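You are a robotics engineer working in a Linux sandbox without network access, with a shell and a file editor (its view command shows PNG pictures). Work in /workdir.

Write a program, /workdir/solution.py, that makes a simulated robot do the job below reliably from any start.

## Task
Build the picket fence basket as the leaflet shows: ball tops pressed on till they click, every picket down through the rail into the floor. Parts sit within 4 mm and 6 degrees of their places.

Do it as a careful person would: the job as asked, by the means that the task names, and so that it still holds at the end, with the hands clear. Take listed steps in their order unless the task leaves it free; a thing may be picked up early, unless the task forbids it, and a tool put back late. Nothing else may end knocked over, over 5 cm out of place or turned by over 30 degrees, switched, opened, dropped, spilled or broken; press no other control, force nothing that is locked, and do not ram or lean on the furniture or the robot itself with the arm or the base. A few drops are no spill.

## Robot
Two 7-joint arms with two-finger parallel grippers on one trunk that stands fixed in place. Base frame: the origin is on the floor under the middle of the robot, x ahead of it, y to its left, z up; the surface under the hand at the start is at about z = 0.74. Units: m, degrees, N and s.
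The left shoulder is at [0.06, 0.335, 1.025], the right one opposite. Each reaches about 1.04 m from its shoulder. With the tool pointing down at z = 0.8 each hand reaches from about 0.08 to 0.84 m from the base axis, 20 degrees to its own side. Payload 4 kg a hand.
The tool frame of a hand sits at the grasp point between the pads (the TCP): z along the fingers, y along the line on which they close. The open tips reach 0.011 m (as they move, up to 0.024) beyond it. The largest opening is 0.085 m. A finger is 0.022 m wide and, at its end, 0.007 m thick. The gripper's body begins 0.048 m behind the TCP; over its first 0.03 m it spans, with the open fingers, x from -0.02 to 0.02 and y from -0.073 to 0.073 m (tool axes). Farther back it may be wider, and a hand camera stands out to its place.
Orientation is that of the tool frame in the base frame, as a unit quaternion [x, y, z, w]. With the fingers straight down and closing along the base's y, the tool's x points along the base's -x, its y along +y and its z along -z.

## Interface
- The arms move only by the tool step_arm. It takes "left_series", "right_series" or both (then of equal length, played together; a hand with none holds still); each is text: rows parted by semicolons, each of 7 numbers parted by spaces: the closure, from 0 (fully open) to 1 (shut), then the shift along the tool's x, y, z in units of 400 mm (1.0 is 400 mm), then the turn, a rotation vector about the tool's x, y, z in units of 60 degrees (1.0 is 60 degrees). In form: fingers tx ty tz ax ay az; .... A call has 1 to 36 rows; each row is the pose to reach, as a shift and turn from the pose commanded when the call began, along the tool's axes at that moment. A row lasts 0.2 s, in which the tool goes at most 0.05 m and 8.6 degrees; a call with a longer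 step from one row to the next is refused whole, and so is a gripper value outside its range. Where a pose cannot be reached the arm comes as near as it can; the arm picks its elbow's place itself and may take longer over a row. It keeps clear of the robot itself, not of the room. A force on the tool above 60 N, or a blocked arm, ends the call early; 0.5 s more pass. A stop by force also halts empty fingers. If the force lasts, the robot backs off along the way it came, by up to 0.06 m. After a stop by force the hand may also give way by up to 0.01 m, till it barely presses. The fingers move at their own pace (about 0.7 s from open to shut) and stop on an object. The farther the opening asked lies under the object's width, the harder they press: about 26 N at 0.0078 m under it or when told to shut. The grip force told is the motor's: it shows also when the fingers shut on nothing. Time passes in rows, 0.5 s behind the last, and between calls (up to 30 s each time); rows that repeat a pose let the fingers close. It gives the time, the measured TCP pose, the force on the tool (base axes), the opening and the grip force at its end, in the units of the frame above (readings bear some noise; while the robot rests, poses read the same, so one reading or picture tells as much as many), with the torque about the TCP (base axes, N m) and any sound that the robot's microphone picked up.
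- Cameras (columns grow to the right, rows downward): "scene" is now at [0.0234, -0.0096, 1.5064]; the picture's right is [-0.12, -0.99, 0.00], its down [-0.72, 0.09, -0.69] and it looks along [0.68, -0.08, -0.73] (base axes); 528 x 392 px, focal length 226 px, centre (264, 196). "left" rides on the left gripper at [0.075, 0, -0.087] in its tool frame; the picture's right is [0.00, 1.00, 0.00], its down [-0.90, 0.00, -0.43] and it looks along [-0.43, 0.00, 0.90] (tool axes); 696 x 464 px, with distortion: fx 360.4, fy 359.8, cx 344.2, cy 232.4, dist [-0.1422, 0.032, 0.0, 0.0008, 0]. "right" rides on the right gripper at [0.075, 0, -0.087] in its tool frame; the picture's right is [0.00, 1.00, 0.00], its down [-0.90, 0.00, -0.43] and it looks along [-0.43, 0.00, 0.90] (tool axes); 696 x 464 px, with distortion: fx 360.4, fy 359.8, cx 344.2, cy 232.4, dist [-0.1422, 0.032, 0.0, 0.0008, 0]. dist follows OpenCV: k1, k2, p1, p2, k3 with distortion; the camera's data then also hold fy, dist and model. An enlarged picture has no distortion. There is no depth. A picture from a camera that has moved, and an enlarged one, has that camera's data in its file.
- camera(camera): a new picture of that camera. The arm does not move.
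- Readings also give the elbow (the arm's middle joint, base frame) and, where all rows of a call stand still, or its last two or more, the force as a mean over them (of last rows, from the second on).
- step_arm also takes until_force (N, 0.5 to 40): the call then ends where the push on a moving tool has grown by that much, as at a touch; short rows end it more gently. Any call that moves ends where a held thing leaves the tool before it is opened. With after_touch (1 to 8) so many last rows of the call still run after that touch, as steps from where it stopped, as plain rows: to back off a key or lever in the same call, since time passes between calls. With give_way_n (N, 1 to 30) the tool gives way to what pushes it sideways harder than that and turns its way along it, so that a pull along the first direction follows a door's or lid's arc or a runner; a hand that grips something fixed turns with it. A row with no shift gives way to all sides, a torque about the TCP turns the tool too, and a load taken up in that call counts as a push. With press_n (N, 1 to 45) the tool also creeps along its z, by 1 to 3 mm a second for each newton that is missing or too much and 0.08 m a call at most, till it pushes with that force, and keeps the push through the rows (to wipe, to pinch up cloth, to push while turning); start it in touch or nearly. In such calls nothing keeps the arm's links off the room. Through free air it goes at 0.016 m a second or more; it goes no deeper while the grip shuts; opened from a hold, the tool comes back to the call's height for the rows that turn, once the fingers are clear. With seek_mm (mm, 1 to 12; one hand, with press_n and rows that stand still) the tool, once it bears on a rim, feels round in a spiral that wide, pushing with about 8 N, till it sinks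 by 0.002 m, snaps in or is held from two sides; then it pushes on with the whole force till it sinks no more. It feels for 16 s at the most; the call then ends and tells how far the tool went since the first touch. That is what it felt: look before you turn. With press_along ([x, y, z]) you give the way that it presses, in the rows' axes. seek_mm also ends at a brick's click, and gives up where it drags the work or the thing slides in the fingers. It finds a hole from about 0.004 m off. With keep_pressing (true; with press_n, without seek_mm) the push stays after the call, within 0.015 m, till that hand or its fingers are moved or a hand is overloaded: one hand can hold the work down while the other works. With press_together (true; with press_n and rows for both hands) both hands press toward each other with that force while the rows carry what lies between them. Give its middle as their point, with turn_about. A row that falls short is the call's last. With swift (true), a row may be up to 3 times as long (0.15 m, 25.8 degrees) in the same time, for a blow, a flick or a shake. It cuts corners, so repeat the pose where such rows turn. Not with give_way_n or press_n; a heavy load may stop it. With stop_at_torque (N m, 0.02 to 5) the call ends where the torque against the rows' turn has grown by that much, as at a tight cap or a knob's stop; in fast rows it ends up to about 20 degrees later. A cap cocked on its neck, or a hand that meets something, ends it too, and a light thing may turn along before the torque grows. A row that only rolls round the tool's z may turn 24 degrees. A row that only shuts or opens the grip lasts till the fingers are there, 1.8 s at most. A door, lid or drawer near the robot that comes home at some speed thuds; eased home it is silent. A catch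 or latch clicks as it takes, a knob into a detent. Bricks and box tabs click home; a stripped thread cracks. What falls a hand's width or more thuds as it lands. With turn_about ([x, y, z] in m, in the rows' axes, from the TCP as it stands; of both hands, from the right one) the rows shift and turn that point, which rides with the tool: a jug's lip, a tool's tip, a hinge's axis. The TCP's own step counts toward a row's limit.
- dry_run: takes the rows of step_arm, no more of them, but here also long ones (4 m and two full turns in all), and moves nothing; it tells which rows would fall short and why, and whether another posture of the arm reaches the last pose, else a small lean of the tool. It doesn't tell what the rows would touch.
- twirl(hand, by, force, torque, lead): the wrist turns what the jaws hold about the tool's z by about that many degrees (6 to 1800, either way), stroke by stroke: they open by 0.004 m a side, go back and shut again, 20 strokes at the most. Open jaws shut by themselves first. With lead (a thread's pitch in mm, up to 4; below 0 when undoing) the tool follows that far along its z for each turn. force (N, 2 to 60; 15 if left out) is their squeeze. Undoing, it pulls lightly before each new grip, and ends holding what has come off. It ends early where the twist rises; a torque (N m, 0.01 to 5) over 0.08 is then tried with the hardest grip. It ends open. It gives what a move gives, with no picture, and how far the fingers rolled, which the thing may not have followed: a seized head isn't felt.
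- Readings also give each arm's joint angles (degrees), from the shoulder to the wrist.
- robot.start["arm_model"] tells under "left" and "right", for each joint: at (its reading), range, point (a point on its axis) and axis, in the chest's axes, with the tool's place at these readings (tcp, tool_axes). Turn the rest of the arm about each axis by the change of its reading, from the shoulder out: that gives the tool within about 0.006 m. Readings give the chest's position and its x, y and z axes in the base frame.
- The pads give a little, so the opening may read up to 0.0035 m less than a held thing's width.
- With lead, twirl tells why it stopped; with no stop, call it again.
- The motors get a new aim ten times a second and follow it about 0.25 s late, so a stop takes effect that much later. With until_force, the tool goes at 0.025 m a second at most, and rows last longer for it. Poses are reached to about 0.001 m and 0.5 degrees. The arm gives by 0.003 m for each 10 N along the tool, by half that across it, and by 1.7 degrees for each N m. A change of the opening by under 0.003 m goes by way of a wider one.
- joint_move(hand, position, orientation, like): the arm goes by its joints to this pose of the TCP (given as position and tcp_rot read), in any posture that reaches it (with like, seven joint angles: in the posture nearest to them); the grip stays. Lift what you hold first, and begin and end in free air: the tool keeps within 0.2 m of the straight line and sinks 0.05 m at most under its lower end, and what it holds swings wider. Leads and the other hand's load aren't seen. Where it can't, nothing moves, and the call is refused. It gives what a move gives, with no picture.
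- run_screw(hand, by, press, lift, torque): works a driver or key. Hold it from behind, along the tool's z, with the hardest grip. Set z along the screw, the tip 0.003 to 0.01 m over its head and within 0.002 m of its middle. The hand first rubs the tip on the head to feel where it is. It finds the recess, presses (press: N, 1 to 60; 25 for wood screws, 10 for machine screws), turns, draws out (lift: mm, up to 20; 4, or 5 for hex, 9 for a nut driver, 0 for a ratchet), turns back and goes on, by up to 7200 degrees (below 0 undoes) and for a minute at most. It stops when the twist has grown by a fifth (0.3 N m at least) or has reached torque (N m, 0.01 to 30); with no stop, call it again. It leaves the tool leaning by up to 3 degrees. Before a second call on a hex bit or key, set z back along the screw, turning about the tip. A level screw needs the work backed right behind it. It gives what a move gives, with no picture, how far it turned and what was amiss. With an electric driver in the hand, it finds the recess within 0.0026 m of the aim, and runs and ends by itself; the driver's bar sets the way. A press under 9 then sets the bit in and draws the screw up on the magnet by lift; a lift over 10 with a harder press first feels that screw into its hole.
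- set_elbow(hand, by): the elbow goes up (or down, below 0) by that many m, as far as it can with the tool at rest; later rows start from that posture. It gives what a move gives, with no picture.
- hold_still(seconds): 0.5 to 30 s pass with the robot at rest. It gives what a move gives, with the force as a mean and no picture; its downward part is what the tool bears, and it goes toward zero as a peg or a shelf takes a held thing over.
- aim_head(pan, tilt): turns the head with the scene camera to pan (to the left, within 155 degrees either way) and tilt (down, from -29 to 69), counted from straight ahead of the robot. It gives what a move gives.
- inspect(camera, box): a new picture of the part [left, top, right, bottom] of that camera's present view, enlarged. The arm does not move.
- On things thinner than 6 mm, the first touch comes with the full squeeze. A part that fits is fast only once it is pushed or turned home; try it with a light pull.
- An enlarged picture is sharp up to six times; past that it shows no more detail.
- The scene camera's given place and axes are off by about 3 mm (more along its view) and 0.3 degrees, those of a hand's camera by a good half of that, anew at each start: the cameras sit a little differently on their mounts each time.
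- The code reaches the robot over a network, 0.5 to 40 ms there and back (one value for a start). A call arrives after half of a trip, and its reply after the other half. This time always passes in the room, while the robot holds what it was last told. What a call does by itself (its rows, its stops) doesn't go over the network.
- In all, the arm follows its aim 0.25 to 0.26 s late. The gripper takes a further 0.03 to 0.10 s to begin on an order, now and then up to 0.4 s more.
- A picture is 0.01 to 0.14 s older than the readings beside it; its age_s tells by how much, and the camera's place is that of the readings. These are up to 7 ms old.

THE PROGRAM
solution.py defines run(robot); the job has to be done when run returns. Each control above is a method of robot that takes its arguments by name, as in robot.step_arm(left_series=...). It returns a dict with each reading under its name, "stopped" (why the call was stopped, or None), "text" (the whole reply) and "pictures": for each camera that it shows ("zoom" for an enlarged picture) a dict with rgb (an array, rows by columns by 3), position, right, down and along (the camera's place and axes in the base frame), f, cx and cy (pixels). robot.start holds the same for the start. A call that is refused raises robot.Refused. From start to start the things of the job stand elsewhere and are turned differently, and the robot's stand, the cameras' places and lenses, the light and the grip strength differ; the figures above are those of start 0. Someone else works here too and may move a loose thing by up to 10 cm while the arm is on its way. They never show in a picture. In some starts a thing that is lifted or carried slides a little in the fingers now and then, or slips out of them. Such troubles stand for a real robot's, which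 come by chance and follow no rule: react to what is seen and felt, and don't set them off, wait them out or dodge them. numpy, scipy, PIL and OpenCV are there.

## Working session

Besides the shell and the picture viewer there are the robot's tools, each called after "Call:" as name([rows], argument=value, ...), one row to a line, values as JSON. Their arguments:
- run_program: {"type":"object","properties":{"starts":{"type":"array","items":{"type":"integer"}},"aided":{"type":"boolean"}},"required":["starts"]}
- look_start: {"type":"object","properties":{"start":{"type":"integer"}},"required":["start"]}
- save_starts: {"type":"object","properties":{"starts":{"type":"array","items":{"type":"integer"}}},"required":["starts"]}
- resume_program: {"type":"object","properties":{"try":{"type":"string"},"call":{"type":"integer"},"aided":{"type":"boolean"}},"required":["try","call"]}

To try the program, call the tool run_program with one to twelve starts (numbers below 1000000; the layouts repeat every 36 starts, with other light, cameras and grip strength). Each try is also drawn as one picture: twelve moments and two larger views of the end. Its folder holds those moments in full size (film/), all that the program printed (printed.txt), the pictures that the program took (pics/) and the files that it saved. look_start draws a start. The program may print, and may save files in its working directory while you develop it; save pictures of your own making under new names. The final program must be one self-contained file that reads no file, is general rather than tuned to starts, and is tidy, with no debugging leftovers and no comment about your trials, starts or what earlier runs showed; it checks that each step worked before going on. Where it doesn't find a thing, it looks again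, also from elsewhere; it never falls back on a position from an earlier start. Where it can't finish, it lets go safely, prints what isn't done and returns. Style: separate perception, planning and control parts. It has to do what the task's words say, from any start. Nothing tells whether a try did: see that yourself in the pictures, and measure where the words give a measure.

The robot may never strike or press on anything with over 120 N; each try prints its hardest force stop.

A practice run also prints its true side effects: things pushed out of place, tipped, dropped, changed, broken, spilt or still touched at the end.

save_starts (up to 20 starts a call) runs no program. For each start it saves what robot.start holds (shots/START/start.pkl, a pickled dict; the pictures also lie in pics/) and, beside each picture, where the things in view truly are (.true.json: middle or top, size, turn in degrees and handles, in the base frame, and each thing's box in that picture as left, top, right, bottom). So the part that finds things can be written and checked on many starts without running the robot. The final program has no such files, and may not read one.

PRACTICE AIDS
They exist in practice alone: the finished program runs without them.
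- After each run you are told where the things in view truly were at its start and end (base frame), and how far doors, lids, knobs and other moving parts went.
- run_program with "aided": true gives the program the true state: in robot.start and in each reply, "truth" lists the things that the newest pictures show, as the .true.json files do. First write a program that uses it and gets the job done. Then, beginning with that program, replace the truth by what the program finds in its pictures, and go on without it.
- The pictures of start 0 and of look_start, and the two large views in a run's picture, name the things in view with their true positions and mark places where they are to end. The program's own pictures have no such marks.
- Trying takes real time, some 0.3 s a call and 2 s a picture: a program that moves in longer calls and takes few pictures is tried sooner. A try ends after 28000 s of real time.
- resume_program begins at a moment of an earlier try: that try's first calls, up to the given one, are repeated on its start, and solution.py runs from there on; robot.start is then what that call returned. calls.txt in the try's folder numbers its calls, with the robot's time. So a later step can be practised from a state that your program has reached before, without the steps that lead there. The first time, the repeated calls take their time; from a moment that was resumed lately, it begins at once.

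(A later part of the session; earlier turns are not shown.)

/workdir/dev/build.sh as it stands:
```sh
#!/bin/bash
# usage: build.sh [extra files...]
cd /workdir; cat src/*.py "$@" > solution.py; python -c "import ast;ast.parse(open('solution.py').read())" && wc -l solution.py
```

Call:
run_program(starts=[100,101,102,103,104,105,106,107,108,109,110,111])

```text
start 100: the program ran to its end; ended at 725 s after 318 calls; force stops 0; side effects: none; picture: runs/028_start100/film.png
truly, at the start (base frame, m): fence rail middle [0.52, 0.33, 0.77], turned -90.0 degrees; fence post middle [0.36, 0.411, 0.813], turned -90.0 degrees; fence post middle [0.36, 0.357, 0.813], turned -90.0 degrees; fence post middle [0.36, 0.303, 0.813], turned -90.0 degrees; fence post middle [0.36, 0.249, 0.813], turned -90.0 degrees; fence picket middle [0.452, -0.145, 0.822], turned -90.0 degrees; heart picket middle [0.541, -0.145, 0.836], turned -90.0 degrees; fence picket middle [0.362, -0.09, 0.822], turned -90.0 degrees; fence picket middle [0.452, -0.09, 0.822], turned -90.0 degrees; fence picket middle [0.542, -0.09, 0.822], turned -90.0 degrees; fence picket middle [0.542, -0.255, 0.822], turned -90.0 degrees; fence picket middle [0.362, -0.2, 0.822], turned -90.0 degrees; fence picket middle [0.452, -0.2, 0.822], turned -90.0 degrees; fence picket middle [0.542, -0.2, 0.822], turned -90.0 degrees; fence picket middle [0.362, -0.145, 0.822], turned -90.0 degrees; ball top middle [0.306, 0.116, 0.767], turned 18.0 degrees
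truly, at the end (base frame, m): fence rail middle [0.499, 0.08, 0.858], turned -90.0 degrees; fence post middle [0.436, -0.008, 0.815], turned -135.0 degrees; fence post middle [0.564, 0.168, 0.815], turned -106.0 degrees; fence post middle [0.564, -0.008, 0.815], turned -106.0 degrees; fence post middle [0.436, 0.168, 0.815], turned -90.0 degrees; fence picket middle [0.436, 0.123, 0.826], turned -90.0 degrees; heart picket middle [0.436, 0.08, 0.84], turned -90.0 degrees; fence picket middle [0.564, 0.123, 0.826], turned -90.0 degrees; fence picket middle [0.564, 0.038, 0.826], turned -90.0 degrees; fence picket middle [0.521, -0.008, 0.826], turned -179.0 degrees; fence picket middle [0.436, 0.037, 0.826], turned -90.0 degrees; fence picket middle [0.564, 0.08, 0.826], turned -90.0 degrees; fence picket middle [0.479, 0.168, 0.826], turned 0.0 degrees; fence picket middle [0.479, -0.008, 0.826], turned 0.0 degrees; fence picket middle [0.521, 0.168, 0.826], turned -180.0 degrees; ball top middle [0.564, -0.008, 0.877], turned 46.0 degrees

start 101: the program ran to its end; ended at 804 s after 338 calls; force stops 0; side effects: none; picture: runs/028_start101/film.png
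truly, at the start (base frame, m): fence rail middle [0.52, 0.28, 0.77], turned -90.0 degrees; fence post middle [0.36, 0.361, 0.813], turned -90.0 degrees; fence post middle [0.36, 0.307, 0.813], turned -90.0 degrees; fence post middle [0.36, 0.253, 0.813], turned -90.0 degrees; fence post middle [0.36, 0.199, 0.813], turned -90.0 degrees; fence picket middle [0.452, -0.195, 0.822], turned -90.0 degrees; heart picket middle [0.541, -0.195, 0.836], turned -90.0 degrees; fence picket middle [0.362, -0.14, 0.822], turned -90.0 degrees; fence picket middle [0.452, -0.14, 0.822], turned -90.0 degrees; fence picket middle [0.542, -0.14, 0.822], turned -90.0 degrees; fence picket middle [0.542, -0.305, 0.822], turned -90.0 degrees; fence picket middle [0.362, -0.25, 0.822], turned -90.0 degrees; fence picket middle [0.452, -0.25, 0.822], turned -90.0 degrees; fence picket middle [0.542, -0.25, 0.822], turned -90.0 degrees; fence picket middle [0.362, -0.195, 0.822], turned -90.0 degrees; ball top middle [0.393, 0.486, 0.751], turned -172.0 degrees
truly, at the end (base frame, m): fence rail middle [0.5, 0.03, 0.858], turned -90.0 degrees; fence post middle [0.564, 0.118, 0.815], turned -105.0 degrees; fence post middle [0.436, -0.058, 0.815], turned -120.0 degrees; fence post middle [0.436, 0.118, 0.815], turned -105.0 degrees; fence post middle [0.564, -0.058, 0.815], turned -90.0 degrees; fence picket middle [0.436, 0.073, 0.826], turned -90.0 degrees; heart picket middle [0.436, 0.03, 0.84], turned -90.0 degrees; fence picket middle [0.564, 0.073, 0.826], turned -90.0 degrees; fence picket middle [0.564, -0.012, 0.826], turned -90.0 degrees; fence picket middle [0.48, -0.058, 0.826], turned -180.0 degrees; fence picket middle [0.436, -0.013, 0.826], turned -90.0 degrees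; fence picket middle [0.564, 0.03, 0.826], turned -90.0 degrees; fence picket middle [0.479, 0.118, 0.826], turned 0.0 degrees; fence picket middle [0.521, -0.058, 0.826], turned 0.0 degrees; fence picket middle [0.521, 0.118, 0.826], turned -180.0 degrees; ball top middle [0.564, 0.118, 0.877], turned -164.0 degrees

start 102: the program ran to its end; ended at 783 s after 347 calls; force stops 0; side effects: none; picture: runs/028_start102/film.png
truly, at the start (base frame, m): fence rail middle [0.62, 0.33, 0.77], turned -90.0 degrees; fence post middle [0.46, 0.411, 0.813], turned -90.0 degrees; fence post middle [0.46, 0.357, 0.813], turned -90.0 degrees; fence post middle [0.46, 0.303, 0.813], turned -90.0 degrees; fence post middle [0.46, 0.249, 0.813], turned -90.0 degrees; fence picket middle [0.552, -0.145, 0.822], turned -90.0 degrees; heart picket middle [0.641, -0.145, 0.836], turned -90.0 degrees; fence picket middle [0.462, -0.09, 0.822], turned -90.0 degrees; fence picket middle [0.552, -0.09, 0.822], turned -90.0 degrees; fence picket middle [0.642, -0.09, 0.822], turned -90.0 degrees; fence picket middle [0.642, -0.255, 0.822], turned -90.0 degrees; fence picket middle [0.462, -0.2, 0.822], turned -90.0 degrees; fence picket middle [0.552, -0.2, 0.822], turned -90.0 degrees; fence picket middle [0.642, -0.2, 0.822], turned -90.0 degrees; fence picket middle [0.462, -0.145, 0.822], turned -90.0 degrees; ball top middle [0.415, 0.344, 0.767], turned -23.0 degrees
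truly, at the end (base frame, m): fence rail middle [0.6, 0.081, 0.858], turned 90.0 degrees; fence post middle [0.536, 0.168, 0.815], turned -125.0 degrees; fence post middle [0.536, -0.008, 0.815], turned -120.0 degrees; fence post middle [0.664, 0.169, 0.815], turned -81.0 degrees; fence post middle [0.664, -0.007, 0.815], turned -90.0 degrees; fence picket middle [0.664, 0.124, 0.826], turned -90.0 degrees; heart picket middle [0.537, 0.081, 0.84], turned -90.0 degrees; fence picket middle [0.536, 0.123, 0.826], turned -90.0 degrees; fence picket middle [0.664, 0.037, 0.826], turned -90.0 degrees; fence picket middle [0.579, -0.008, 0.826], turned -180.0 degrees; fence picket middle [0.536, 0.038, 0.826], turned -90.0 degrees; fence picket middle [0.664, 0.081, 0.826], turned -90.0 degrees; fence picket middle [0.621, 0.169, 0.826], turned 0.0 degrees; fence picket middle [0.621, -0.008, 0.826], turned -180.0 degrees; fence picket middle [0.578, 0.169, 0.826], turned -180.0 degrees; ball top middle [0.664, -0.007, 0.877], turned -21.0 degrees
Setback: the rail slipped out of the fingers.
Setback: the pink picket slid in the fingers.
Setback: the pink picket slipped out of the fingers.

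start 103: the program ran to its end; ended at 2212 s after 1364 calls; force stops 0; side effects: none; picture: runs/028_start103/film.png
truly, at the start (base frame, m): fence rail middle [0.57, 0.18, 0.77], turned -90.0 degrees; fence post middle [0.41, 0.261, 0.813], turned -90.0 degrees; fence post middle [0.41, 0.207, 0.813], turned -90.0 degrees; fence post middle [0.41, 0.153, 0.813], turned -90.0 degrees; fence post middle [0.41, 0.099, 0.813], turned -90.0 degrees; fence picket middle [0.502, -0.295, 0.822], turned -90.0 degrees; heart picket middle [0.591, -0.295, 0.836], turned -90.0 degrees; fence picket middle [0.412, -0.24, 0.822], turned -90.0 degrees; fence picket middle [0.502, -0.24, 0.822], turned -90.0 degrees; fence picket middle [0.592, -0.24, 0.822], turned -90.0 degrees; fence picket middle [0.592, -0.405, 0.822], turned -90.0 degrees; fence picket middle [0.412, -0.35, 0.822], turned -90.0 degrees; fence picket middle [0.502, -0.35, 0.822], turned -90.0 degrees; fence picket middle [0.592, -0.35, 0.822], turned -90.0 degrees; fence picket middle [0.412, -0.295, 0.822], turned -90.0 degrees; ball top middle [0.753, -0.123, 0.751], turned -117.0 degrees
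truly, at the end (base frame, m): fence rail middle [0.571, 0.181, 0.77], turned -90.0 degrees; fence post middle [0.491, -0.155, 0.815], turned 164.0 degrees; fence post middle [0.618, 0.022, 0.815], turned -92.0 degrees; fence post middle [0.411, 0.1, 0.813], turned 146.0 degrees; fence post middle [0.619, -0.154, 0.815], turned -77.0 degrees; fence picket middle [0.5, -0.294, 0.822], turned -90.0 degrees; heart picket middle [0.59, -0.294, 0.836], turned -90.0 degrees; fence picket middle [0.41, -0.239, 0.822], turned -90.0 degrees; fence picket middle [0.5, -0.239, 0.822], turned -90.0 degrees; fence picket middle [0.59, -0.239, 0.822], turned -90.0 degrees; fence picket middle [0.587, -0.405, 0.822], turned -90.0 degrees; fence picket middle [0.41, -0.349, 0.822], turned -90.0 degrees; fence picket middle [0.5, -0.349, 0.822], turned -90.0 degrees; fence picket middle [0.59, -0.349, 0.822], turned -90.0 degrees; fence picket middle [0.41, -0.294, 0.822], turned -90.0 degrees; ball top middle [0.407, 0.023, 0.767], turned 171.0 degrees
Setback: the post doesn't go in.
Setback: the post doesn't go in.
Setback: the post doesn't go in.
Setback: the post doesn't go in.
Setback: the post doesn't go in.
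Setback: the post doesn't go in.
Setback: the post doesn't go in.
Setback: the post doesn't go in.
Setback: the post doesn't go in.
Setback: the post doesn't go in.
Setback: the post doesn't go in.
Setback: the post doesn't go in.
Setback: the post doesn't go in.
Not done: the post at (-64, 88) mm from the floor's middle.
Not done: the rail at (0, 0) mm from the floor's middle.
Not done: the ball top at (64, -88) mm from the floor's middle.
Not done: the ball top at (64, 88) mm from the floor's middle.
Not done: the ball top at (-64, -88) mm from the floor's middle.
Not done: the ball top at (-64, 88) mm from the floor's middle.
Not done: the white picket at (21, 88) mm from the floor's middle.
Not done: the white picket at (-21, 88) mm from the floor's middle.
Not done: the white picket at (64, 0) mm from the floor's middle.
Not done: the white picket at (21, -88) mm from the floor's middle.
Not done: the white picket at (-21, -88) mm from the floor's middle.
Not done: the pink picket at (64, 43) mm from the floor's middle.
Not done: the pink picket at (64, -43) mm from the floor's middle.
Not done: the pink picket at (-64, 43) mm from the floor's middle.
Not done: the pink picket at (-64, -43) mm from the floor's middle.
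Not done: the red heart picket at (-64, 0) mm from the floor's middle.

start 104: the program ran to its end; ended at 684 s after 300 calls; force stops 0; side effects: none; picture: runs/028_start104/film.png
truly, at the start (base frame, m): fence rail middle [0.62, 0.33, 0.77], turned -90.0 degrees; fence post middle [0.46, 0.411, 0.813], turned -90.0 degrees; fence post middle [0.46, 0.357, 0.813], turned -90.0 degrees; fence post middle [0.46, 0.303, 0.813], turned -90.0 degrees; fence post middle [0.46, 0.249, 0.813], turned -90.0 degrees; fence picket middle [0.552, -0.145, 0.822], turned -90.0 degrees; heart picket middle [0.641, -0.145, 0.836], turned -90.0 degrees; fence picket middle [0.462, -0.09, 0.822], turned -90.0 degrees; fence picket middle [0.552, -0.09, 0.822], turned -90.0 degrees; fence picket middle [0.642, -0.09, 0.822], turned -90.0 degrees; fence picket middle [0.642, -0.255, 0.822], turned -90.0 degrees; fence picket middle [0.462, -0.2, 0.822], turned -90.0 degrees; fence picket middle [0.552, -0.2, 0.822], turned -90.0 degrees; fence picket middle [0.642, -0.2, 0.822], turned -90.0 degrees; fence picket middle [0.462, -0.145, 0.822], turned -90.0 degrees; ball top middle [0.382, 0.295, 0.755], turned -99.0 degrees
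truly, at the end (base frame, m): fence rail middle [0.6, 0.08, 0.858], turned -90.0 degrees; fence post middle [0.536, 0.169, 0.815], turned -120.0 degrees; fence post middle [0.536, -0.007, 0.815], turned -120.0 degrees; fence post middle [0.664, 0.168, 0.815], turned -90.0 degrees; fence post middle [0.664, -0.007, 0.815], turned -105.0 degrees; fence picket middle [0.664, 0.123, 0.826], turned -90.0 degrees; heart picket middle [0.536, 0.081, 0.84], turned -90.0 degrees; fence picket middle [0.536, 0.123, 0.826], turned -90.0 degrees; fence picket middle [0.664, 0.038, 0.826], turned -90.0 degrees; fence picket middle [0.579, -0.007, 0.826], turned -180.0 degrees; fence picket middle [0.536, 0.037, 0.826], turned -90.0 degrees; fence picket middle [0.664, 0.08, 0.826], turned -90.0 degrees; fence picket middle [0.621, 0.169, 0.826], turned 0.0 degrees; fence picket middle [0.621, -0.008, 0.826], turned -180.0 degrees; ball top middle [0.536, 0.169, 0.877], turned -100.0 degrees; ball top middle [0.664, 0.168, 0.877], turned -114.0 degrees

start 105: the program ran to its end; ended at 1105 s after 465 calls; force stops 0; side effects: none; picture: runs/028_start105/film.png
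truly, at the start (base frame, m): fence rail middle [0.52, 0.28, 0.77], turned -90.0 degrees; fence post middle [0.36, 0.361, 0.813], turned -90.0 degrees; fence post middle [0.36, 0.307, 0.813], turned -90.0 degrees; fence post middle [0.36, 0.253, 0.813], turned -90.0 degrees; fence post middle [0.36, 0.199, 0.813], turned -90.0 degrees; fence picket middle [0.452, -0.195, 0.822], turned -90.0 degrees; heart picket middle [0.541, -0.195, 0.836], turned -90.0 degrees; fence picket middle [0.362, -0.14, 0.822], turned -90.0 degrees; fence picket middle [0.452, -0.14, 0.822], turned -90.0 degrees; fence picket middle [0.542, -0.14, 0.822], turned -90.0 degrees; fence picket middle [0.542, -0.305, 0.822], turned -90.0 degrees; fence picket middle [0.362, -0.25, 0.822], turned -90.0 degrees; fence picket middle [0.452, -0.25, 0.822], turned -90.0 degrees; fence picket middle [0.542, -0.25, 0.822], turned -90.0 degrees; fence picket middle [0.362, -0.195, 0.822], turned -90.0 degrees; ball top middle [0.304, -0.044, 0.767], turned 39.0 degrees
truly, at the end (base frame, m): fence rail middle [0.5, 0.03, 0.858], turned -90.0 degrees; fence post middle [0.564, 0.118, 0.815], turned -105.0 degrees; fence post middle [0.436, -0.058, 0.815], turned -120.0 degrees; fence post middle [0.435, 0.118, 0.815], turned -101.0 degrees; fence post middle [0.564, -0.058, 0.815], turned -90.0 degrees; fence picket middle [0.436, 0.073, 0.826], turned -90.0 degrees; heart picket middle [0.436, 0.03, 0.84], turned -90.0 degrees; fence picket middle [0.563, 0.074, 0.826], turned -90.0 degrees; fence picket middle [0.564, -0.012, 0.826], turned -90.0 degrees; fence picket middle [0.479, -0.058, 0.826], turned -180.0 degrees; fence picket middle [0.436, -0.013, 0.826], turned -90.0 degrees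; fence picket middle [0.563, 0.031, 0.826], turned -90.0 degrees; fence picket middle [0.478, 0.118, 0.826], turned 0.0 degrees; fence picket middle [0.521, -0.058, 0.826], turned 0.0 degrees; fence picket middle [0.521, 0.118, 0.826], turned -180.0 degrees; ball top middle [0.564, 0.118, 0.877], turned 83.0 degrees
Setback: the ball top is no longer where it was.
Setback: the white picket slid in the fingers.
Setback: the white picket slid in the fingers.
Setback: the white picket slid in the fingers.
Setback: the white picket slid in the fingers.

start 106: the program ran to its end; ended at 815 s after 344 calls; force stops 0; side effects: none; picture: runs/028_start106/film.png
truly, at the start (base frame, m): fence rail middle [0.47, 0.28, 0.77], turned -90.0 degrees; fence post middle [0.31, 0.361, 0.813], turned -90.0 degrees; fence post middle [0.31, 0.307, 0.813], turned -90.0 degrees; fence post middle [0.31, 0.253, 0.813], turned -90.0 degrees; fence post middle [0.31, 0.199, 0.813], turned -90.0 degrees; fence picket middle [0.402, -0.195, 0.822], turned -90.0 degrees; heart picket middle [0.491, -0.195, 0.836], turned -90.0 degrees; fence picket middle [0.312, -0.14, 0.822], turned -90.0 degrees; fence picket middle [0.402, -0.14, 0.822], turned -90.0 degrees; fence picket middle [0.492, -0.14, 0.822], turned -90.0 degrees; fence picket middle [0.492, -0.305, 0.822], turned -90.0 degrees; fence picket middle [0.312, -0.25, 0.822], turned -90.0 degrees; fence picket middle [0.402, -0.25, 0.822], turned -90.0 degrees; fence picket middle [0.492, -0.25, 0.822], turned -90.0 degrees; fence picket middle [0.312, -0.195, 0.822], turned -90.0 degrees; ball top middle [0.261, 0.119, 0.767], turned -66.0 degrees
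truly, at the end (base frame, m): fence rail middle [0.45, 0.03, 0.858], turned -90.0 degrees; fence post middle [0.386, 0.118, 0.815], turned -120.0 degrees; fence post middle [0.386, -0.058, 0.815], turned -121.0 degrees; fence post middle [0.514, 0.118, 0.815], turned -75.0 degrees; fence post middle [0.514, -0.058, 0.815], turned -90.0 degrees; fence picket middle [0.514, -0.013, 0.826], turned -90.0 degrees; heart picket middle [0.386, 0.03, 0.84], turned -90.0 degrees; fence picket middle [0.386, 0.073, 0.826], turned -90.0 degrees; fence picket middle [0.514, 0.073, 0.826], turned -90.0 degrees; fence picket middle [0.43, -0.058, 0.826], turned -180.0 degrees; fence picket middle [0.387, -0.013, 0.826], turned 90.0 degrees; fence picket middle [0.429, 0.118, 0.826], turned -180.0 degrees; fence picket middle [0.514, 0.03, 0.826], turned -90.0 degrees; fence picket middle [0.472, -0.058, 0.826], turned 0.0 degrees; fence picket middle [0.471, 0.118, 0.826], turned -180.0 degrees; ball top middle [0.514, -0.058, 0.877], turned -37.0 degrees
Setback: the pink picket slipped out of the fingers.

start 107: the program ran to its end; ended at 679 s after 299 calls; force stops 0; side effects: none; picture: runs/028_start107/film.png
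truly, at the start (base frame, m): fence rail middle [0.52, 0.33, 0.77], turned -90.0 degrees; fence post middle [0.36, 0.411, 0.813], turned -90.0 degrees; fence post middle [0.36, 0.357, 0.813], turned -90.0 degrees; fence post middle [0.36, 0.303, 0.813], turned -90.0 degrees; fence post middle [0.36, 0.249, 0.813], turned -90.0 degrees; fence picket middle [0.452, -0.145, 0.822], turned -90.0 degrees; heart picket middle [0.541, -0.145, 0.836], turned -90.0 degrees; fence picket middle [0.362, -0.09, 0.822], turned -90.0 degrees; fence picket middle [0.452, -0.09, 0.822], turned -90.0 degrees; fence picket middle [0.542, -0.09, 0.822], turned -90.0 degrees; fence picket middle [0.542, -0.255, 0.822], turned -90.0 degrees; fence picket middle [0.362, -0.2, 0.822], turned -90.0 degrees; fence picket middle [0.452, -0.2, 0.822], turned -90.0 degrees; fence picket middle [0.542, -0.2, 0.822], turned -90.0 degrees; fence picket middle [0.362, -0.145, 0.822], turned -90.0 degrees; ball top middle [0.325, 0.062, 0.767], turned 40.0 degrees
truly, at the end (base frame, m): fence rail middle [0.5, 0.08, 0.858], turned -90.0 degrees; fence post middle [0.436, -0.008, 0.815], turned -135.0 degrees; fence post middle [0.564, 0.168, 0.815], turned -105.0 degrees; fence post middle [0.564, -0.008, 0.815], turned -105.0 degrees; fence post middle [0.436, 0.168, 0.815], turned -90.0 degrees; fence picket middle [0.435, 0.123, 0.826], turned -90.0 degrees; heart picket middle [0.435, 0.081, 0.84], turned -90.0 degrees; fence picket middle [0.564, 0.123, 0.826], turned -90.0 degrees; fence picket middle [0.564, 0.037, 0.826], turned -90.0 degrees; fence picket middle [0.521, -0.008, 0.826], turned 180.0 degrees; fence picket middle [0.435, 0.037, 0.826], turned -90.0 degrees; fence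 picket middle [0.563, 0.08, 0.826], turned -90.0 degrees; fence picket middle [0.479, 0.168, 0.826], turned 0.0 degrees; fence picket middle [0.479, -0.008, 0.826], turned 0.0 degrees; fence picket middle [0.52, 0.168, 0.826], turned 180.0 degrees; ball top middle [0.564, -0.008, 0.877], turned 69.0 degrees

start 108: the program ran to its end; ended at 763 s after 317 calls; force stops 0; side effects: none; picture: runs/028_start108/film.png
truly, at the start (base frame, m): fence rail middle [0.62, 0.23, 0.77], turned -90.0 degrees; fence post middle [0.46, 0.311, 0.813], turned -90.0 degrees; fence post middle [0.46, 0.257, 0.813], turned -90.0 degrees; fence post middle [0.46, 0.203, 0.813], turned -90.0 degrees; fence post middle [0.46, 0.149, 0.813], turned -90.0 degrees; fence picket middle [0.552, -0.245, 0.822], turned -90.0 degrees; heart picket middle [0.641, -0.245, 0.836], turned -90.0 degrees; fence picket middle [0.462, -0.19, 0.822], turned -90.0 degrees; fence picket middle [0.552, -0.19, 0.822], turned -90.0 degrees; fence picket middle [0.642, -0.19, 0.822], turned -90.0 degrees; fence picket middle [0.642, -0.355, 0.822], turned -90.0 degrees; fence picket middle [0.462, -0.3, 0.822], turned -90.0 degrees; fence picket middle [0.552, -0.3, 0.822], turned -90.0 degrees; fence picket middle [0.642, -0.3, 0.822], turned -90.0 degrees; fence picket middle [0.462, -0.245, 0.822], turned -90.0 degrees; ball top middle [0.59, -0.226, 0.767], turned 97.0 degrees
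truly, at the end (base frame, m): fence rail middle [0.601, -0.019, 0.858], turned -90.0 degrees; fence post middle [0.665, -0.108, 0.815], turned -91.0 degrees; fence post middle [0.664, 0.069, 0.815], turned -90.0 degrees; fence post middle [0.537, -0.108, 0.815], turned -105.0 degrees; fence post middle [0.536, 0.069, 0.815], turned -90.0 degrees; fence picket middle [0.536, 0.024, 0.826], turned -90.0 degrees; heart picket middle [0.537, -0.019, 0.84], turned -90.0 degrees; fence picket middle [0.665, -0.062, 0.826], turned -90.0 degrees; fence picket middle [0.665, 0.023, 0.826], turned -90.0 degrees; fence picket middle [0.58, -0.107, 0.826], turned 0.0 degrees; fence picket middle [0.537, -0.062, 0.826], turned -90.0 degrees; fence picket middle [0.665, -0.019, 0.826], turned -90.0 degrees; fence picket middle [0.58, 0.069, 0.826], turned 0.0 degrees; fence picket middle [0.622, -0.107, 0.826], turned 0.0 degrees; fence picket middle [0.622, 0.069, 0.826], turned -180.0 degrees; ball top middle [0.537, -0.108, 0.877], turned 143.0 degrees

start 109: the program ran to its end; ended at 743 s after 340 calls; force stops 0; side effects: none; picture: runs/028_start109/film.png
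truly, at the start (base frame, m): fence rail middle [0.57, 0.33, 0.77], turned -90.0 degrees; fence post middle [0.41, 0.411, 0.813], turned -90.0 degrees; fence post middle [0.41, 0.357, 0.813], turned -90.0 degrees; fence post middle [0.41, 0.303, 0.813], turned -90.0 degrees; fence post middle [0.41, 0.249, 0.813], turned -90.0 degrees; fence picket middle [0.502, -0.145, 0.822], turned -90.0 degrees; heart picket middle [0.591, -0.145, 0.836], turned -90.0 degrees; fence picket middle [0.412, -0.09, 0.822], turned -90.0 degrees; fence picket middle [0.502, -0.09, 0.822], turned -90.0 degrees; fence picket middle [0.592, -0.09, 0.822], turned -90.0 degrees; fence picket middle [0.592, -0.255, 0.822], turned -90.0 degrees; fence picket middle [0.412, -0.2, 0.822], turned -90.0 degrees; fence picket middle [0.502, -0.2, 0.822], turned -90.0 degrees; fence picket middle [0.592, -0.2, 0.822], turned -90.0 degrees; fence picket middle [0.412, -0.145, 0.822], turned -90.0 degrees; ball top middle [0.374, 0.137, 0.767], turned 121.0 degrees
truly, at the end (base frame, m): fence rail middle [0.551, 0.08, 0.858], turned -90.0 degrees; fence post middle [0.615, -0.008, 0.815], turned -120.0 degrees; fence post middle [0.486, 0.168, 0.815], turned -105.0 degrees; fence post middle [0.614, 0.168, 0.815], turned -90.0 degrees; fence post middle [0.487, -0.008, 0.815], turned -103.0 degrees; fence picket middle [0.487, 0.123, 0.826], turned -90.0 degrees; heart picket middle [0.486, 0.08, 0.84], turned -90.0 degrees; fence picket middle [0.614, 0.123, 0.826], turned -90.0 degrees; fence picket middle [0.614, 0.037, 0.826], turned -90.0 degrees; fence picket middle [0.572, -0.008, 0.826], turned -180.0 degrees; fence picket middle [0.486, 0.037, 0.826], turned -90.0 degrees; fence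 picket middle [0.614, 0.08, 0.826], turned -90.0 degrees; fence picket middle [0.529, 0.168, 0.826], turned 0.0 degrees; fence picket middle [0.53, -0.008, 0.826], turned 0.0 degrees; fence picket middle [0.571, 0.168, 0.826], turned -180.0 degrees; ball top middle [0.614, 0.168, 0.877], turned 150.0 degrees
Setback: the pink picket slid in the fingers.

start 110: the program ran to its end; ended at 4400 s after 2252 calls; force stops 0; side effects: none; picture: runs/028_start110/film.png
truly, at the start (base frame, m): fence rail middle [0.52, 0.28, 0.77], turned -90.0 degrees; fence post middle [0.36, 0.361, 0.813], turned -90.0 degrees; fence post middle [0.36, 0.307, 0.813], turned -90.0 degrees; fence post middle [0.36, 0.253, 0.813], turned -90.0 degrees; fence post middle [0.36, 0.199, 0.813], turned -90.0 degrees; fence picket middle [0.452, -0.195, 0.822], turned -90.0 degrees; heart picket middle [0.541, -0.195, 0.836], turned -90.0 degrees; fence picket middle [0.362, -0.14, 0.822], turned -90.0 degrees; fence picket middle [0.452, -0.14, 0.822], turned -90.0 degrees; fence picket middle [0.542, -0.14, 0.822], turned -90.0 degrees; fence picket middle [0.542, -0.305, 0.822], turned -90.0 degrees; fence picket middle [0.362, -0.25, 0.822], turned -90.0 degrees; fence picket middle [0.452, -0.25, 0.822], turned -90.0 degrees; fence picket middle [0.542, -0.25, 0.822], turned -90.0 degrees; fence picket middle [0.362, -0.195, 0.822], turned -90.0 degrees; ball top middle [0.362, 0.451, 0.755], turned 12.0 degrees
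truly, at the end (base frame, m): fence rail middle [0.525, 0.279, 0.77], turned -88.0 degrees; fence post middle [0.362, -0.021, 0.761], turned 0.0 degrees; fence post middle [0.538, 0.288, 0.81], turned 117.0 degrees; fence post middle [0.36, 0.253, 0.813], turned -101.0 degrees; fence post middle [0.401, 0.255, 0.761], turned 160.0 degrees; fence picket middle [0.45, -0.195, 0.822], turned -90.0 degrees; heart picket middle [0.54, -0.195, 0.836], turned -90.0 degrees; fence picket middle [0.36, -0.14, 0.822], turned -90.0 degrees; fence picket middle [0.45, -0.14, 0.822], turned -90.0 degrees; fence picket middle [0.54, -0.14, 0.822], turned -90.0 degrees; fence picket middle [0.543, -0.305, 0.822], turned -90.0 degrees; fence picket middle [0.36, -0.25, 0.822], turned -90.0 degrees; fence picket middle [0.45, -0.25, 0.822], turned -90.0 degrees; fence picket middle [0.54, -0.25, 0.822], turned -90.0 degrees; fence picket middle [0.36, -0.195, 0.822], turned -90.0 degrees; ball top middle [0.362, 0.451, 0.755], turned 12.0 degrees
Setback: the hand met something on its way.
Setback: the post doesn't go in.
Setback: the hand met something on its way.
Setback: the post doesn't go in.
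Setback: the hand met something on its way.
Setback: the post doesn't go in.
Setback: the post doesn't go in.
Setback: the hand met something on its way.
Setback: the post doesn't go in.
Setback: the post doesn't go in.
Setback: the post doesn't go in.
Setback: the post doesn't go in.
Setback: the hand met something on its way.
Setback: the post doesn't go in.
Setback: the fingers missed the post.
Setback: the hand met something on its way.
Setback: the hand met something on its way.
Setback: the post doesn't go in.
Setback: the post doesn't go in.
Setback: the post doesn't go in.
Setback: the post doesn't go in.
Setback: the post doesn't go in.
Setback: the post doesn't go in.
Not done: the post at (-64, -88) mm from the floor's middle.
Not done: the post at (-64, 88) mm from the floor's middle.
Not done: the rail at (0, 0) mm from the floor's middle.
Not done: the ball top at (64, -88) mm from the floor's middle.
Not done: the ball top at (64, 88) mm from the floor's middle.
Not done: the ball top at (-64, -88) mm from the floor's middle.
Not done: the ball top at (-64, 88) mm from the floor's middle.
Not done: the white picket at (21, 88) mm from the floor's middle.
Not done: the white picket at (-21, 88) mm from the floor's middle.
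Not done: the white picket at (64, 0) mm from the floor's middle.
Not done: the white picket at (21, -88) mm from the floor's middle.
Not done: the white picket at (-21, -88) mm from the floor's middle.
Not done: the pink picket at (64, 43) mm from the floor's middle.
Not done: the pink picket at (64, -43) mm from the floor's middle.
Not done: the pink picket at (-64, 43) mm from the floor's middle.
Not done: the pink picket at (-64, -43) mm from the floor's middle.
Not done: the red heart picket at (-64, 0) mm from the floor's middle.

start 111: the program ran to its end; ended at 767 s after 328 calls; force stops 0; side effects: none; picture: runs/028_start111/film.png
truly, at the start (base frame, m): fence rail middle [0.57, 0.28, 0.77], turned -90.0 degrees; fence post middle [0.41, 0.361, 0.813], turned -90.0 degrees; fence post middle [0.41, 0.307, 0.813], turned -90.0 degrees; fence post middle [0.41, 0.253, 0.813], turned -90.0 degrees; fence post middle [0.41, 0.199, 0.813], turned -90.0 degrees; fence picket middle [0.502, -0.195, 0.822], turned -90.0 degrees; heart picket middle [0.591, -0.195, 0.836], turned -90.0 degrees; fence picket middle [0.412, -0.14, 0.822], turned -90.0 degrees; fence picket middle [0.502, -0.14, 0.822], turned -90.0 degrees; fence picket middle [0.592, -0.14, 0.822], turned -90.0 degrees; fence picket middle [0.592, -0.305, 0.822], turned -90.0 degrees; fence picket middle [0.412, -0.25, 0.822], turned -90.0 degrees; fence picket middle [0.502, -0.25, 0.822], turned -90.0 degrees; fence picket middle [0.592, -0.25, 0.822], turned -90.0 degrees; fence picket middle [0.412, -0.195, 0.822], turned -90.0 degrees; ball top middle [0.332, 0.401, 0.755], turned -2.0 degrees
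truly, at the end (base frame, m): fence rail middle [0.55, 0.03, 0.858], turned -90.0 degrees; fence post middle [0.613, 0.118, 0.815], turned -105.0 degrees; fence post middle [0.614, -0.058, 0.815], turned -120.0 degrees; fence post middle [0.486, 0.118, 0.815], turned -104.0 degrees; fence post middle [0.486, -0.058, 0.815], turned -105.0 degrees; fence picket middle [0.486, 0.073, 0.826], turned -90.0 degrees; heart picket middle [0.486, 0.03, 0.84], turned -90.0 degrees; fence picket middle [0.614, -0.013, 0.826], turned -90.0 degrees; fence picket middle [0.614, 0.073, 0.826], turned -90.0 degrees; fence picket middle [0.529, -0.058, 0.826], turned -180.0 degrees; fence picket middle [0.486, -0.013, 0.826], turned -90.0 degrees; fence picket middle [0.529, 0.118, 0.826], turned -180.0 degrees; fence picket middle [0.614, 0.031, 0.826], turned -90.0 degrees; fence picket middle [0.571, -0.058, 0.826], turned 0.0 degrees; fence picket middle [0.57, 0.118, 0.826], turned -180.0 degrees; ball top middle [0.613, 0.118, 0.877], turned -1.0 degrees
```

View /workdir/runs/028_start103/film.png

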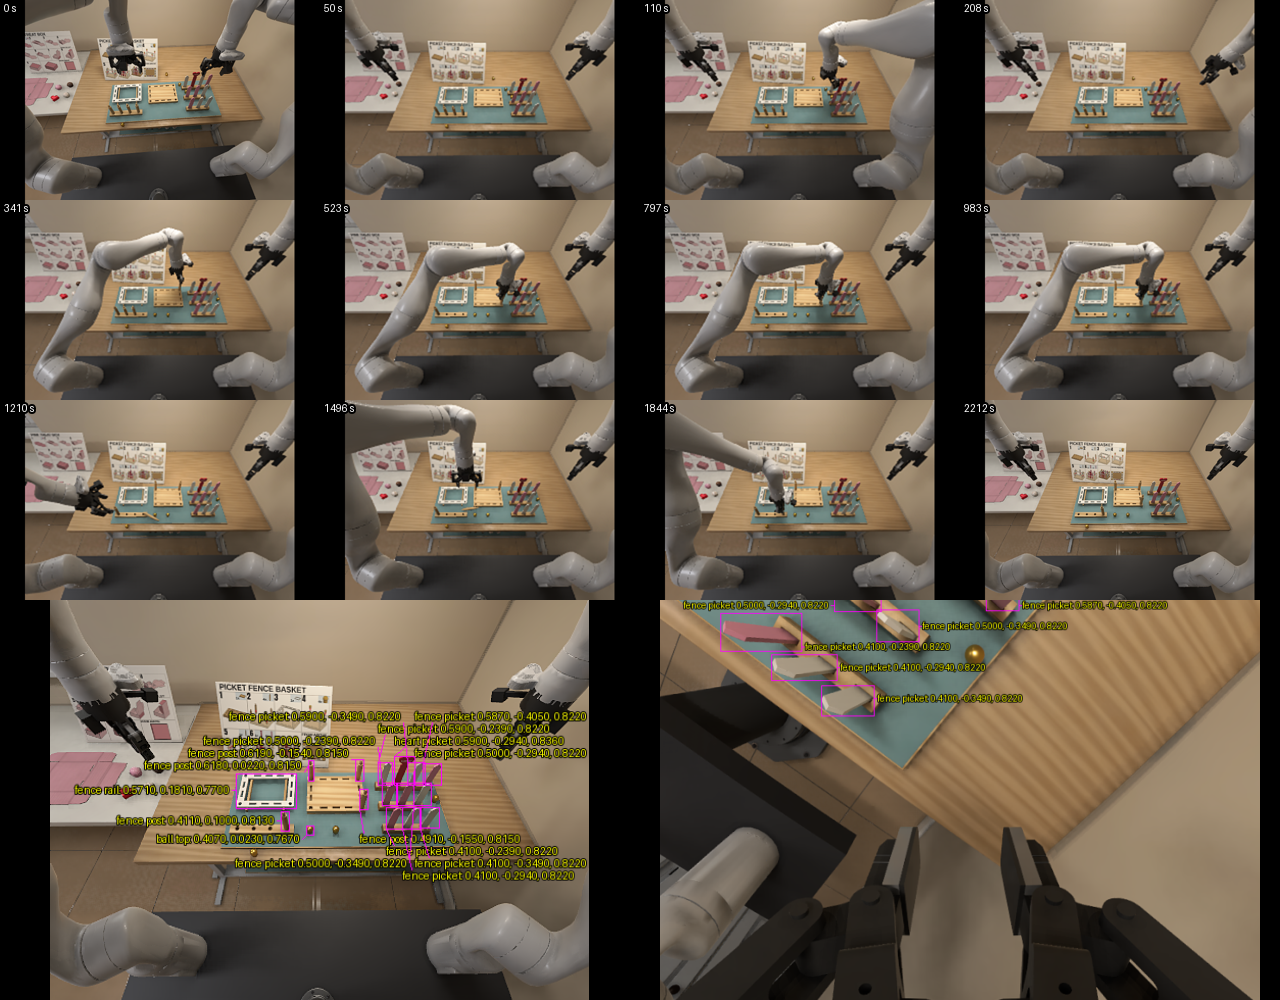

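```bash
cd /workdir; for s in 103 110; do echo == $s; ls runs/028_start$s/pics | grep png | sort -n | head -70 | tr '\n' ' '; echo; head -160 runs/028_start$s/calls.txt | awk '{printf "%s:%s:%s ", $1,int($2),substr($4,1,1)}'; echo; done; cat dev/pics.py; cat dev/lib.py; cat dev/collect.py
```

```text
== 103
000_left.png 000_right.png 000_scene.png 008_scene.png 009_zoom.png 012_left.png 014_left.png 017_left.png 021_right.png 024_right.png 026_right.png 029_scene.png 030_zoom.png 031_zoom.png 032_zoom.png 034_zoom.png 037_zoom.png 041_zoom.png 044_zoom.png 047_zoom.png 049_zoom.png 052_zoom.png 054_zoom.png 057_zoom.png 059_zoom.png 062_zoom.png 064_zoom.png 073_right.png 094_zoom.png 095_zoom.png 096_zoom.png 098_zoom.png 100_zoom.png 102_zoom.png 106_zoom.png 108_zoom.png 111_zoom.png 114_zoom.png 127_zoom.png 140_zoom.png 142_zoom.png 144_zoom.png 147_zoom.png 149_zoom.png 151_zoom.png 248_zoom.png 249_zoom.png 250_zoom.png 252_zoom.png 260_zoom.png 340_zoom.png 343_zoom.png 350_zoom.png 430_zoom.png 432_zoom.png 444_zoom.png 513_zoom.png 514_zoom.png 515_zoom.png 517_zoom.png 524_zoom.png 602_zoom.png 605_zoom.png 617_zoom.png 699_zoom.png 701_zoom.png 708_zoom.png 775_zoom.png 777_zoom.png 790_zoom.png 
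1:1:s 2:6:j 3:7:s 4:12:j 5:13:a 6:13:c 7:14:i 8:19:s 9:19:c 10:23:s 11:23:c 12:27:s 13:27:c 14:32:s 15:37:s 16:37:c 17:40:s 18:40:c 19:44:s 20:44:c 21:50:s 22:50:c 23:50:i 24:50:i 25:50:i 26:54:s 27:54:i 28:57:s 29:57:i 30:64:s 31:68:s 32:68:i 33:71:s 34:71:i 35:77:s 36:77:i 37:82:s 38:82:i 39:86:s 40:86:i 41:90:s 42:90:i 43:103:s 44:103:i 45:105:s 46:105:i 47:110:s 48:110:i 49:112:s 50:112:i 51:128:s 52:131:s 53:132:s 54:133:s 55:134:s 56:135:s 57:135:c 58:141:s 59:147:s 60:151:s 61:151:s 62:159:s 63:160:s 64:168:s 65:169:s 66:169:s 67:176:s 68:180:s 69:184:s 70:185:s 71:186:s 72:192:s 73:192:i 74:192:i 75:192:i 76:195:s 77:195:i 78:198:s 79:198:i 80:202:s 81:202:i 82:207:s 83:209:s 84:209:i 85:214:s 86:214:i 87:219:s 88:219:i 89:234:s 90:234:i 91:241:s 92:242:s 93:243:s 94:244:s 95:245:s 96:249:s 97:251:s 98:254:s 99:255:s 100:256:s 101:262:s 102:262:i 103:265:s 104:267:s 105:268:s 106:269:s 107:273:s 108:275:s 109:278:s 110:279:s 111:280:s 112:285:s 113:285:i 114:287:s 115:287:i 116:294:s 117:294:i 118:299:s 119:299:i 120:304:s 121:304:i 122:308:s 123:308:i 124:323:s 125:326:s 126:328:s 127:329:s 128:330:s 129:334:s 130:335:s 131:338:s 132:339:s 133:341:s 134:348:s 135:351:s 136:352:s 137:353:s 138:354:s 139:355:s 140:359:s 141:360:s 142:362:s 143:363:s 144:364:s 145:367:s 146:368:s 147:369:s 148:374:s 149:377:s 150:379:s 151:380:s 152:381:s 153:382:s 154:385:s 155:387:s 156:389:s 157:389:s 158:390:s 159:392:s 160:393:s 
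== 110
000_left.png 000_right.png 000_scene.png 008_scene.png 009_zoom.png 012_left.png 014_left.png 017_left.png 022_right.png 024_right.png 027_right.png 030_scene.png 031_zoom.png 032_zoom.png 033_zoom.png 035_zoom.png 038_zoom.png 041_zoom.png 043_zoom.png 046_zoom.png 048_zoom.png 054_zoom.png 056_zoom.png 063_right.png 082_zoom.png 083_zoom.png 084_zoom.png 086_zoom.png 089_zoom.png 091_zoom.png 095_zoom.png 097_zoom.png 100_zoom.png 109_zoom.png 110_zoom.png 112_zoom.png 115_zoom.png 117_zoom.png 119_zoom.png 122_left.png 124_left.png 126_left.png 131_zoom.png 133_zoom.png 135_zoom.png 138_zoom.png 207_zoom.png 210_zoom.png 223_zoom.png 224_zoom.png 226_zoom.png 228_zoom.png 230_zoom.png 234_zoom.png 236_left.png 238_left.png 240_left.png 244_zoom.png 246_zoom.png 248_zoom.png 250_zoom.png 272_zoom.png 273_zoom.png 275_zoom.png 277_zoom.png 280_zoom.png 283_zoom.png 285_left.png 287_left.png 289_left.png 
1:0:s 2:6:j 3:7:s 4:13:j 5:14:a 6:14:c 7:15:i 8:20:s 9:20:c 10:23:s 11:23:c 12:27:s 13:27:c 14:33:s 15:38:s 16:38:c 17:41:s 18:41:c 19:45:s 20:45:c 21:52:s 22:52:c 23:52:i 24:52:i 25:52:i 26:56:s 27:56:i 28:59:s 29:59:i 30:65:s 31:65:i 32:68:s 33:68:i 34:75:s 35:75:i 36:78:s 37:78:i 38:86:s 39:88:j 40:91:s 41:91:i 42:94:s 43:94:i 44:114:s 45:117:s 46:118:s 47:119:s 48:120:s 49:120:c 50:126:s 51:131:s 52:135:s 53:136:s 54:139:s 55:142:s 56:143:s 57:149:s 58:151:s 59:155:s 60:156:s 61:157:s 62:162:s 63:162:i 64:163:i 65:163:i 66:168:s 67:168:i 68:174:s 69:174:i 70:179:s 71:179:i 72:185:s 73:186:s 74:186:i 75:191:s 76:191:i 77:198:s 78:198:i 79:219:s 80:221:j 81:227:s 82:229:s 83:233:s 84:237:s 85:237:i 86:237:i 87:243:s 88:243:i 89:248:s 90:248:i 91:253:s 92:253:i 93:257:s 94:257:i 95:262:s 96:262:c 97:267:s 98:267:c 99:272:s 100:272:c 101:279:s 102:281:s 103:283:j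 104:283:i 105:288:s 106:288:i 107:293:s 108:293:i 109:298:s 110:298:i 111:306:s 112:309:s 113:311:s 114:312:s 115:313:s 116:315:s 117:317:s 118:319:s 119:319:s 120:320:s 121:322:s 122:323:s 123:323:s 124:325:s 125:326:s 126:326:s 127:328:s 128:329:s 129:330:s 130:331:s 131:332:s 132:333:s 133:334:s 134:339:s 135:340:s 136:341:s 137:342:s 138:343:s 139:344:s 140:345:s 141:346:s 142:347:s 143:348:s 144:349:s 145:350:s 146:351:s 147:352:s 148:353:s 149:354:s 150:355:s 151:356:s 152:357:s 153:358:s 154:359:s 155:360:s 156:362:s 157:362:s 158:363:s 159:365:s 160:365:s 
import sys; a=sys.argv[1:]
exec(open('/workdir/dev/lib.py').read())
ims=[]
for s in a[1:]:
    run,ns=s.split(':'); R=runpics('/workdir/runs/'+run)
    for n in ns.split(','):
        lo,hi=(map(int,n.split('-')) if '-' in n else (int(n),int(n)))
        for k in [k for k in R if lo<=k<=hi]:
            im=cv2.resize(cv2.imread(R[k]),(1600//int(a[0]),1066//int(a[0])),interpolation=cv2.INTER_AREA); cv2.putText(im,run[9:]+':%d'%k,(4,16),0,.55,(0,255,0),2); ims.append(im)
tile(ims,int(a[0]))
import glob,sys
sys.path.insert(0,'/workdir/dev')
for _f in sorted(glob.glob('/workdir/src/*.py')): exec(compile(open(_f).read(),_f,'exec'))
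from u import load,shots,ortho
import pickle,json,time
np.set_printoptions(suppress=True,linewidth=200,precision=3)
def true_kit(s):
    T=[t for f in glob.glob(f'/workdir/shots/{s%36}/pics/*.true.json') for t in json.load(open(f))['things'] if t['name']=='fence rail'][0]
    return shift(T['centre'][0]-.02,T['centre'][1]-.25,.772)
def tile(ims,n,f='/workdir/dev/a.png'):
    H=max(i.shape[0] for i in ims);W=max(i.shape[1] for i in ims);o=[]
    for i in ims:
        c=np.zeros((H,W,3),'u1');c[:i.shape[0],:i.shape[1]]=i;o.append(c)
    while len(o)%n:o.append(o[0]*0)
    cv2.imwrite(f,np.vstack([np.hstack(o[i:i+n]) for i in range(0,len(o),n)]))
def runpics(run):
    "call number -> picture file"
    calls=[int(l.split()[0]) for l in open(run+'/calls.txt') if l.split()[-1] in('camera','inspect')]
    fs=sorted([f for f in glob.glob(run+'/pics/*.png') if '/000_' not in f],key=lambda f:int(f.split('/')[-1].split('_')[0]))
    return dict(zip(calls,fs))
def draw(v,pts,col=(0,255,0),im=None):
    if im is None: im=np.clip(v.rgb[:,:,::-1],0,255).astype('u1').copy()
    for u in v.project(pts):
        if abs(u).max()<5000: cv2.circle(im,(int(u[0]*16),int(u[1]*16)),14,col,-1,cv2.LINE_AA,4)
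    return im
def mm(v): return np.round(np.asarray(v)*1000,1)
SH={s.name:s for s in (POST,BALL,PICKET,HEART,RAIL)}
def truth_near(d,shape,c):
    return min(d['truth'],key=lambda t: np.linalg.norm(t['centre']-c)+(0 if shape.name.split()[-1] in t['name'] else 1))

def log(*a): pass

def describe(plan):
    if not np.isfinite(plan.cost): return 'NO WAY'
    if plan.stroke: return '%s %.1f PUSH %s %s with %s lean %.0f in %s' % (plan.part, plan.cost, plan.stroke.side, mm(plan.stroke.push), plan.picket, 180 - tilt_of(plan.stroke.start), mm(plan.stroke.way_in))
    T = plan.transfer
    return '%s %.1f %s%s -> %s step %d tilt %.0f; %.1f+%.1f lean %.0f %.0f g %s way %s' % (plan.part, plan.cost, T.pick.side, ' HANDOVER' * (T.offer is not None), mm(origin(plan.place.pose)[:2]), plan.place.step, tilt_of(plan.place.pose), T.pick.cost, T.put.cost, 180 - tilt_of(T.pick.tool), 180 - tilt_of(T.put.tool), mm(carry(T.pick.grasp.tool, FINGERTIP * EZ)), mm(T.pick.way_out) if T.pick.way_out.any() else 0)
def state(part):
    b = JOB.bench
    return dict(kit=b.kit, floor=b.floor, leaflet=b.leaflet, shape=part.shape.name, colour=part.colour, part=part.pose, truth=SPY.truth,
                hands={s: (h.pose, h.width, h.joints) for s, h in JOB.mover.hands.items()},
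                parts=[(p.shape.name, p.pose, p.colour, None if p.place is None else p.place.step) for p in b.standing(part)],
                cams={c.name: (c.seat, c.gain, c.offset) for c in [JOB.scout.head] + [h.camera for h in JOB.mover.hands.values()]})
SHOTS = []
_develop, _screened, _round, _examine, _rearrange = Camera.develop, Scout.screened, Scout.views_round, Scout.examine_part, Planner.retrieve
def _develop2(self, picture):
    v = _develop(self, picture); v.name = self.name; return v
def _screened2(self, view, *without):
    if without: SHOTS.append((SPY.n, view.name, state(without[0])))
    return _screened(self, view, *without)
def true_of(part):
    others = [p.middle for p in JOB.bench.standing(part)]
    cands = [t for s in SHOTS[-4:] for t in s[2]['truth'] or () if part.shape.name.split()[-1] in t['name']]
    return max(cands, key=lambda t: min(np.linalg.norm(t['centre'] - o) for o in others), default=None)
def _round2(self, part, target, close_on=None):
    SHOTS.clear(); views = _round(self, part, target, close_on); t = true_of(part)
    dump('wide' if close_on is None else 'close', list(SHOTS), t)
    if t: log('FELL', part, mm(carry(inverse(self.bench.kit), t['centre'])), t['tilt'], t['yaw'], t['foot_top_z'])
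    return views
def _rearrange2(self, part, places):
    dump('plan', state(part)); return _rearrange(self, part, places)
Camera.develop, Scout.screened, Scout.views_round, Planner.retrieve = _develop2, _screened2, _round2, _rearrange2
```

```bash
cd /workdir && echo "CAP = 215" > /tmp/cap.py && dev/build.sh dev/debug.py dev/collect.py /tmp/cap.py && python dev/pics.py 4 028_start103:7,73-75,102,113-123 028_start110:7,63-65,85,86,88-110
```

```text
2876 solution.py
```

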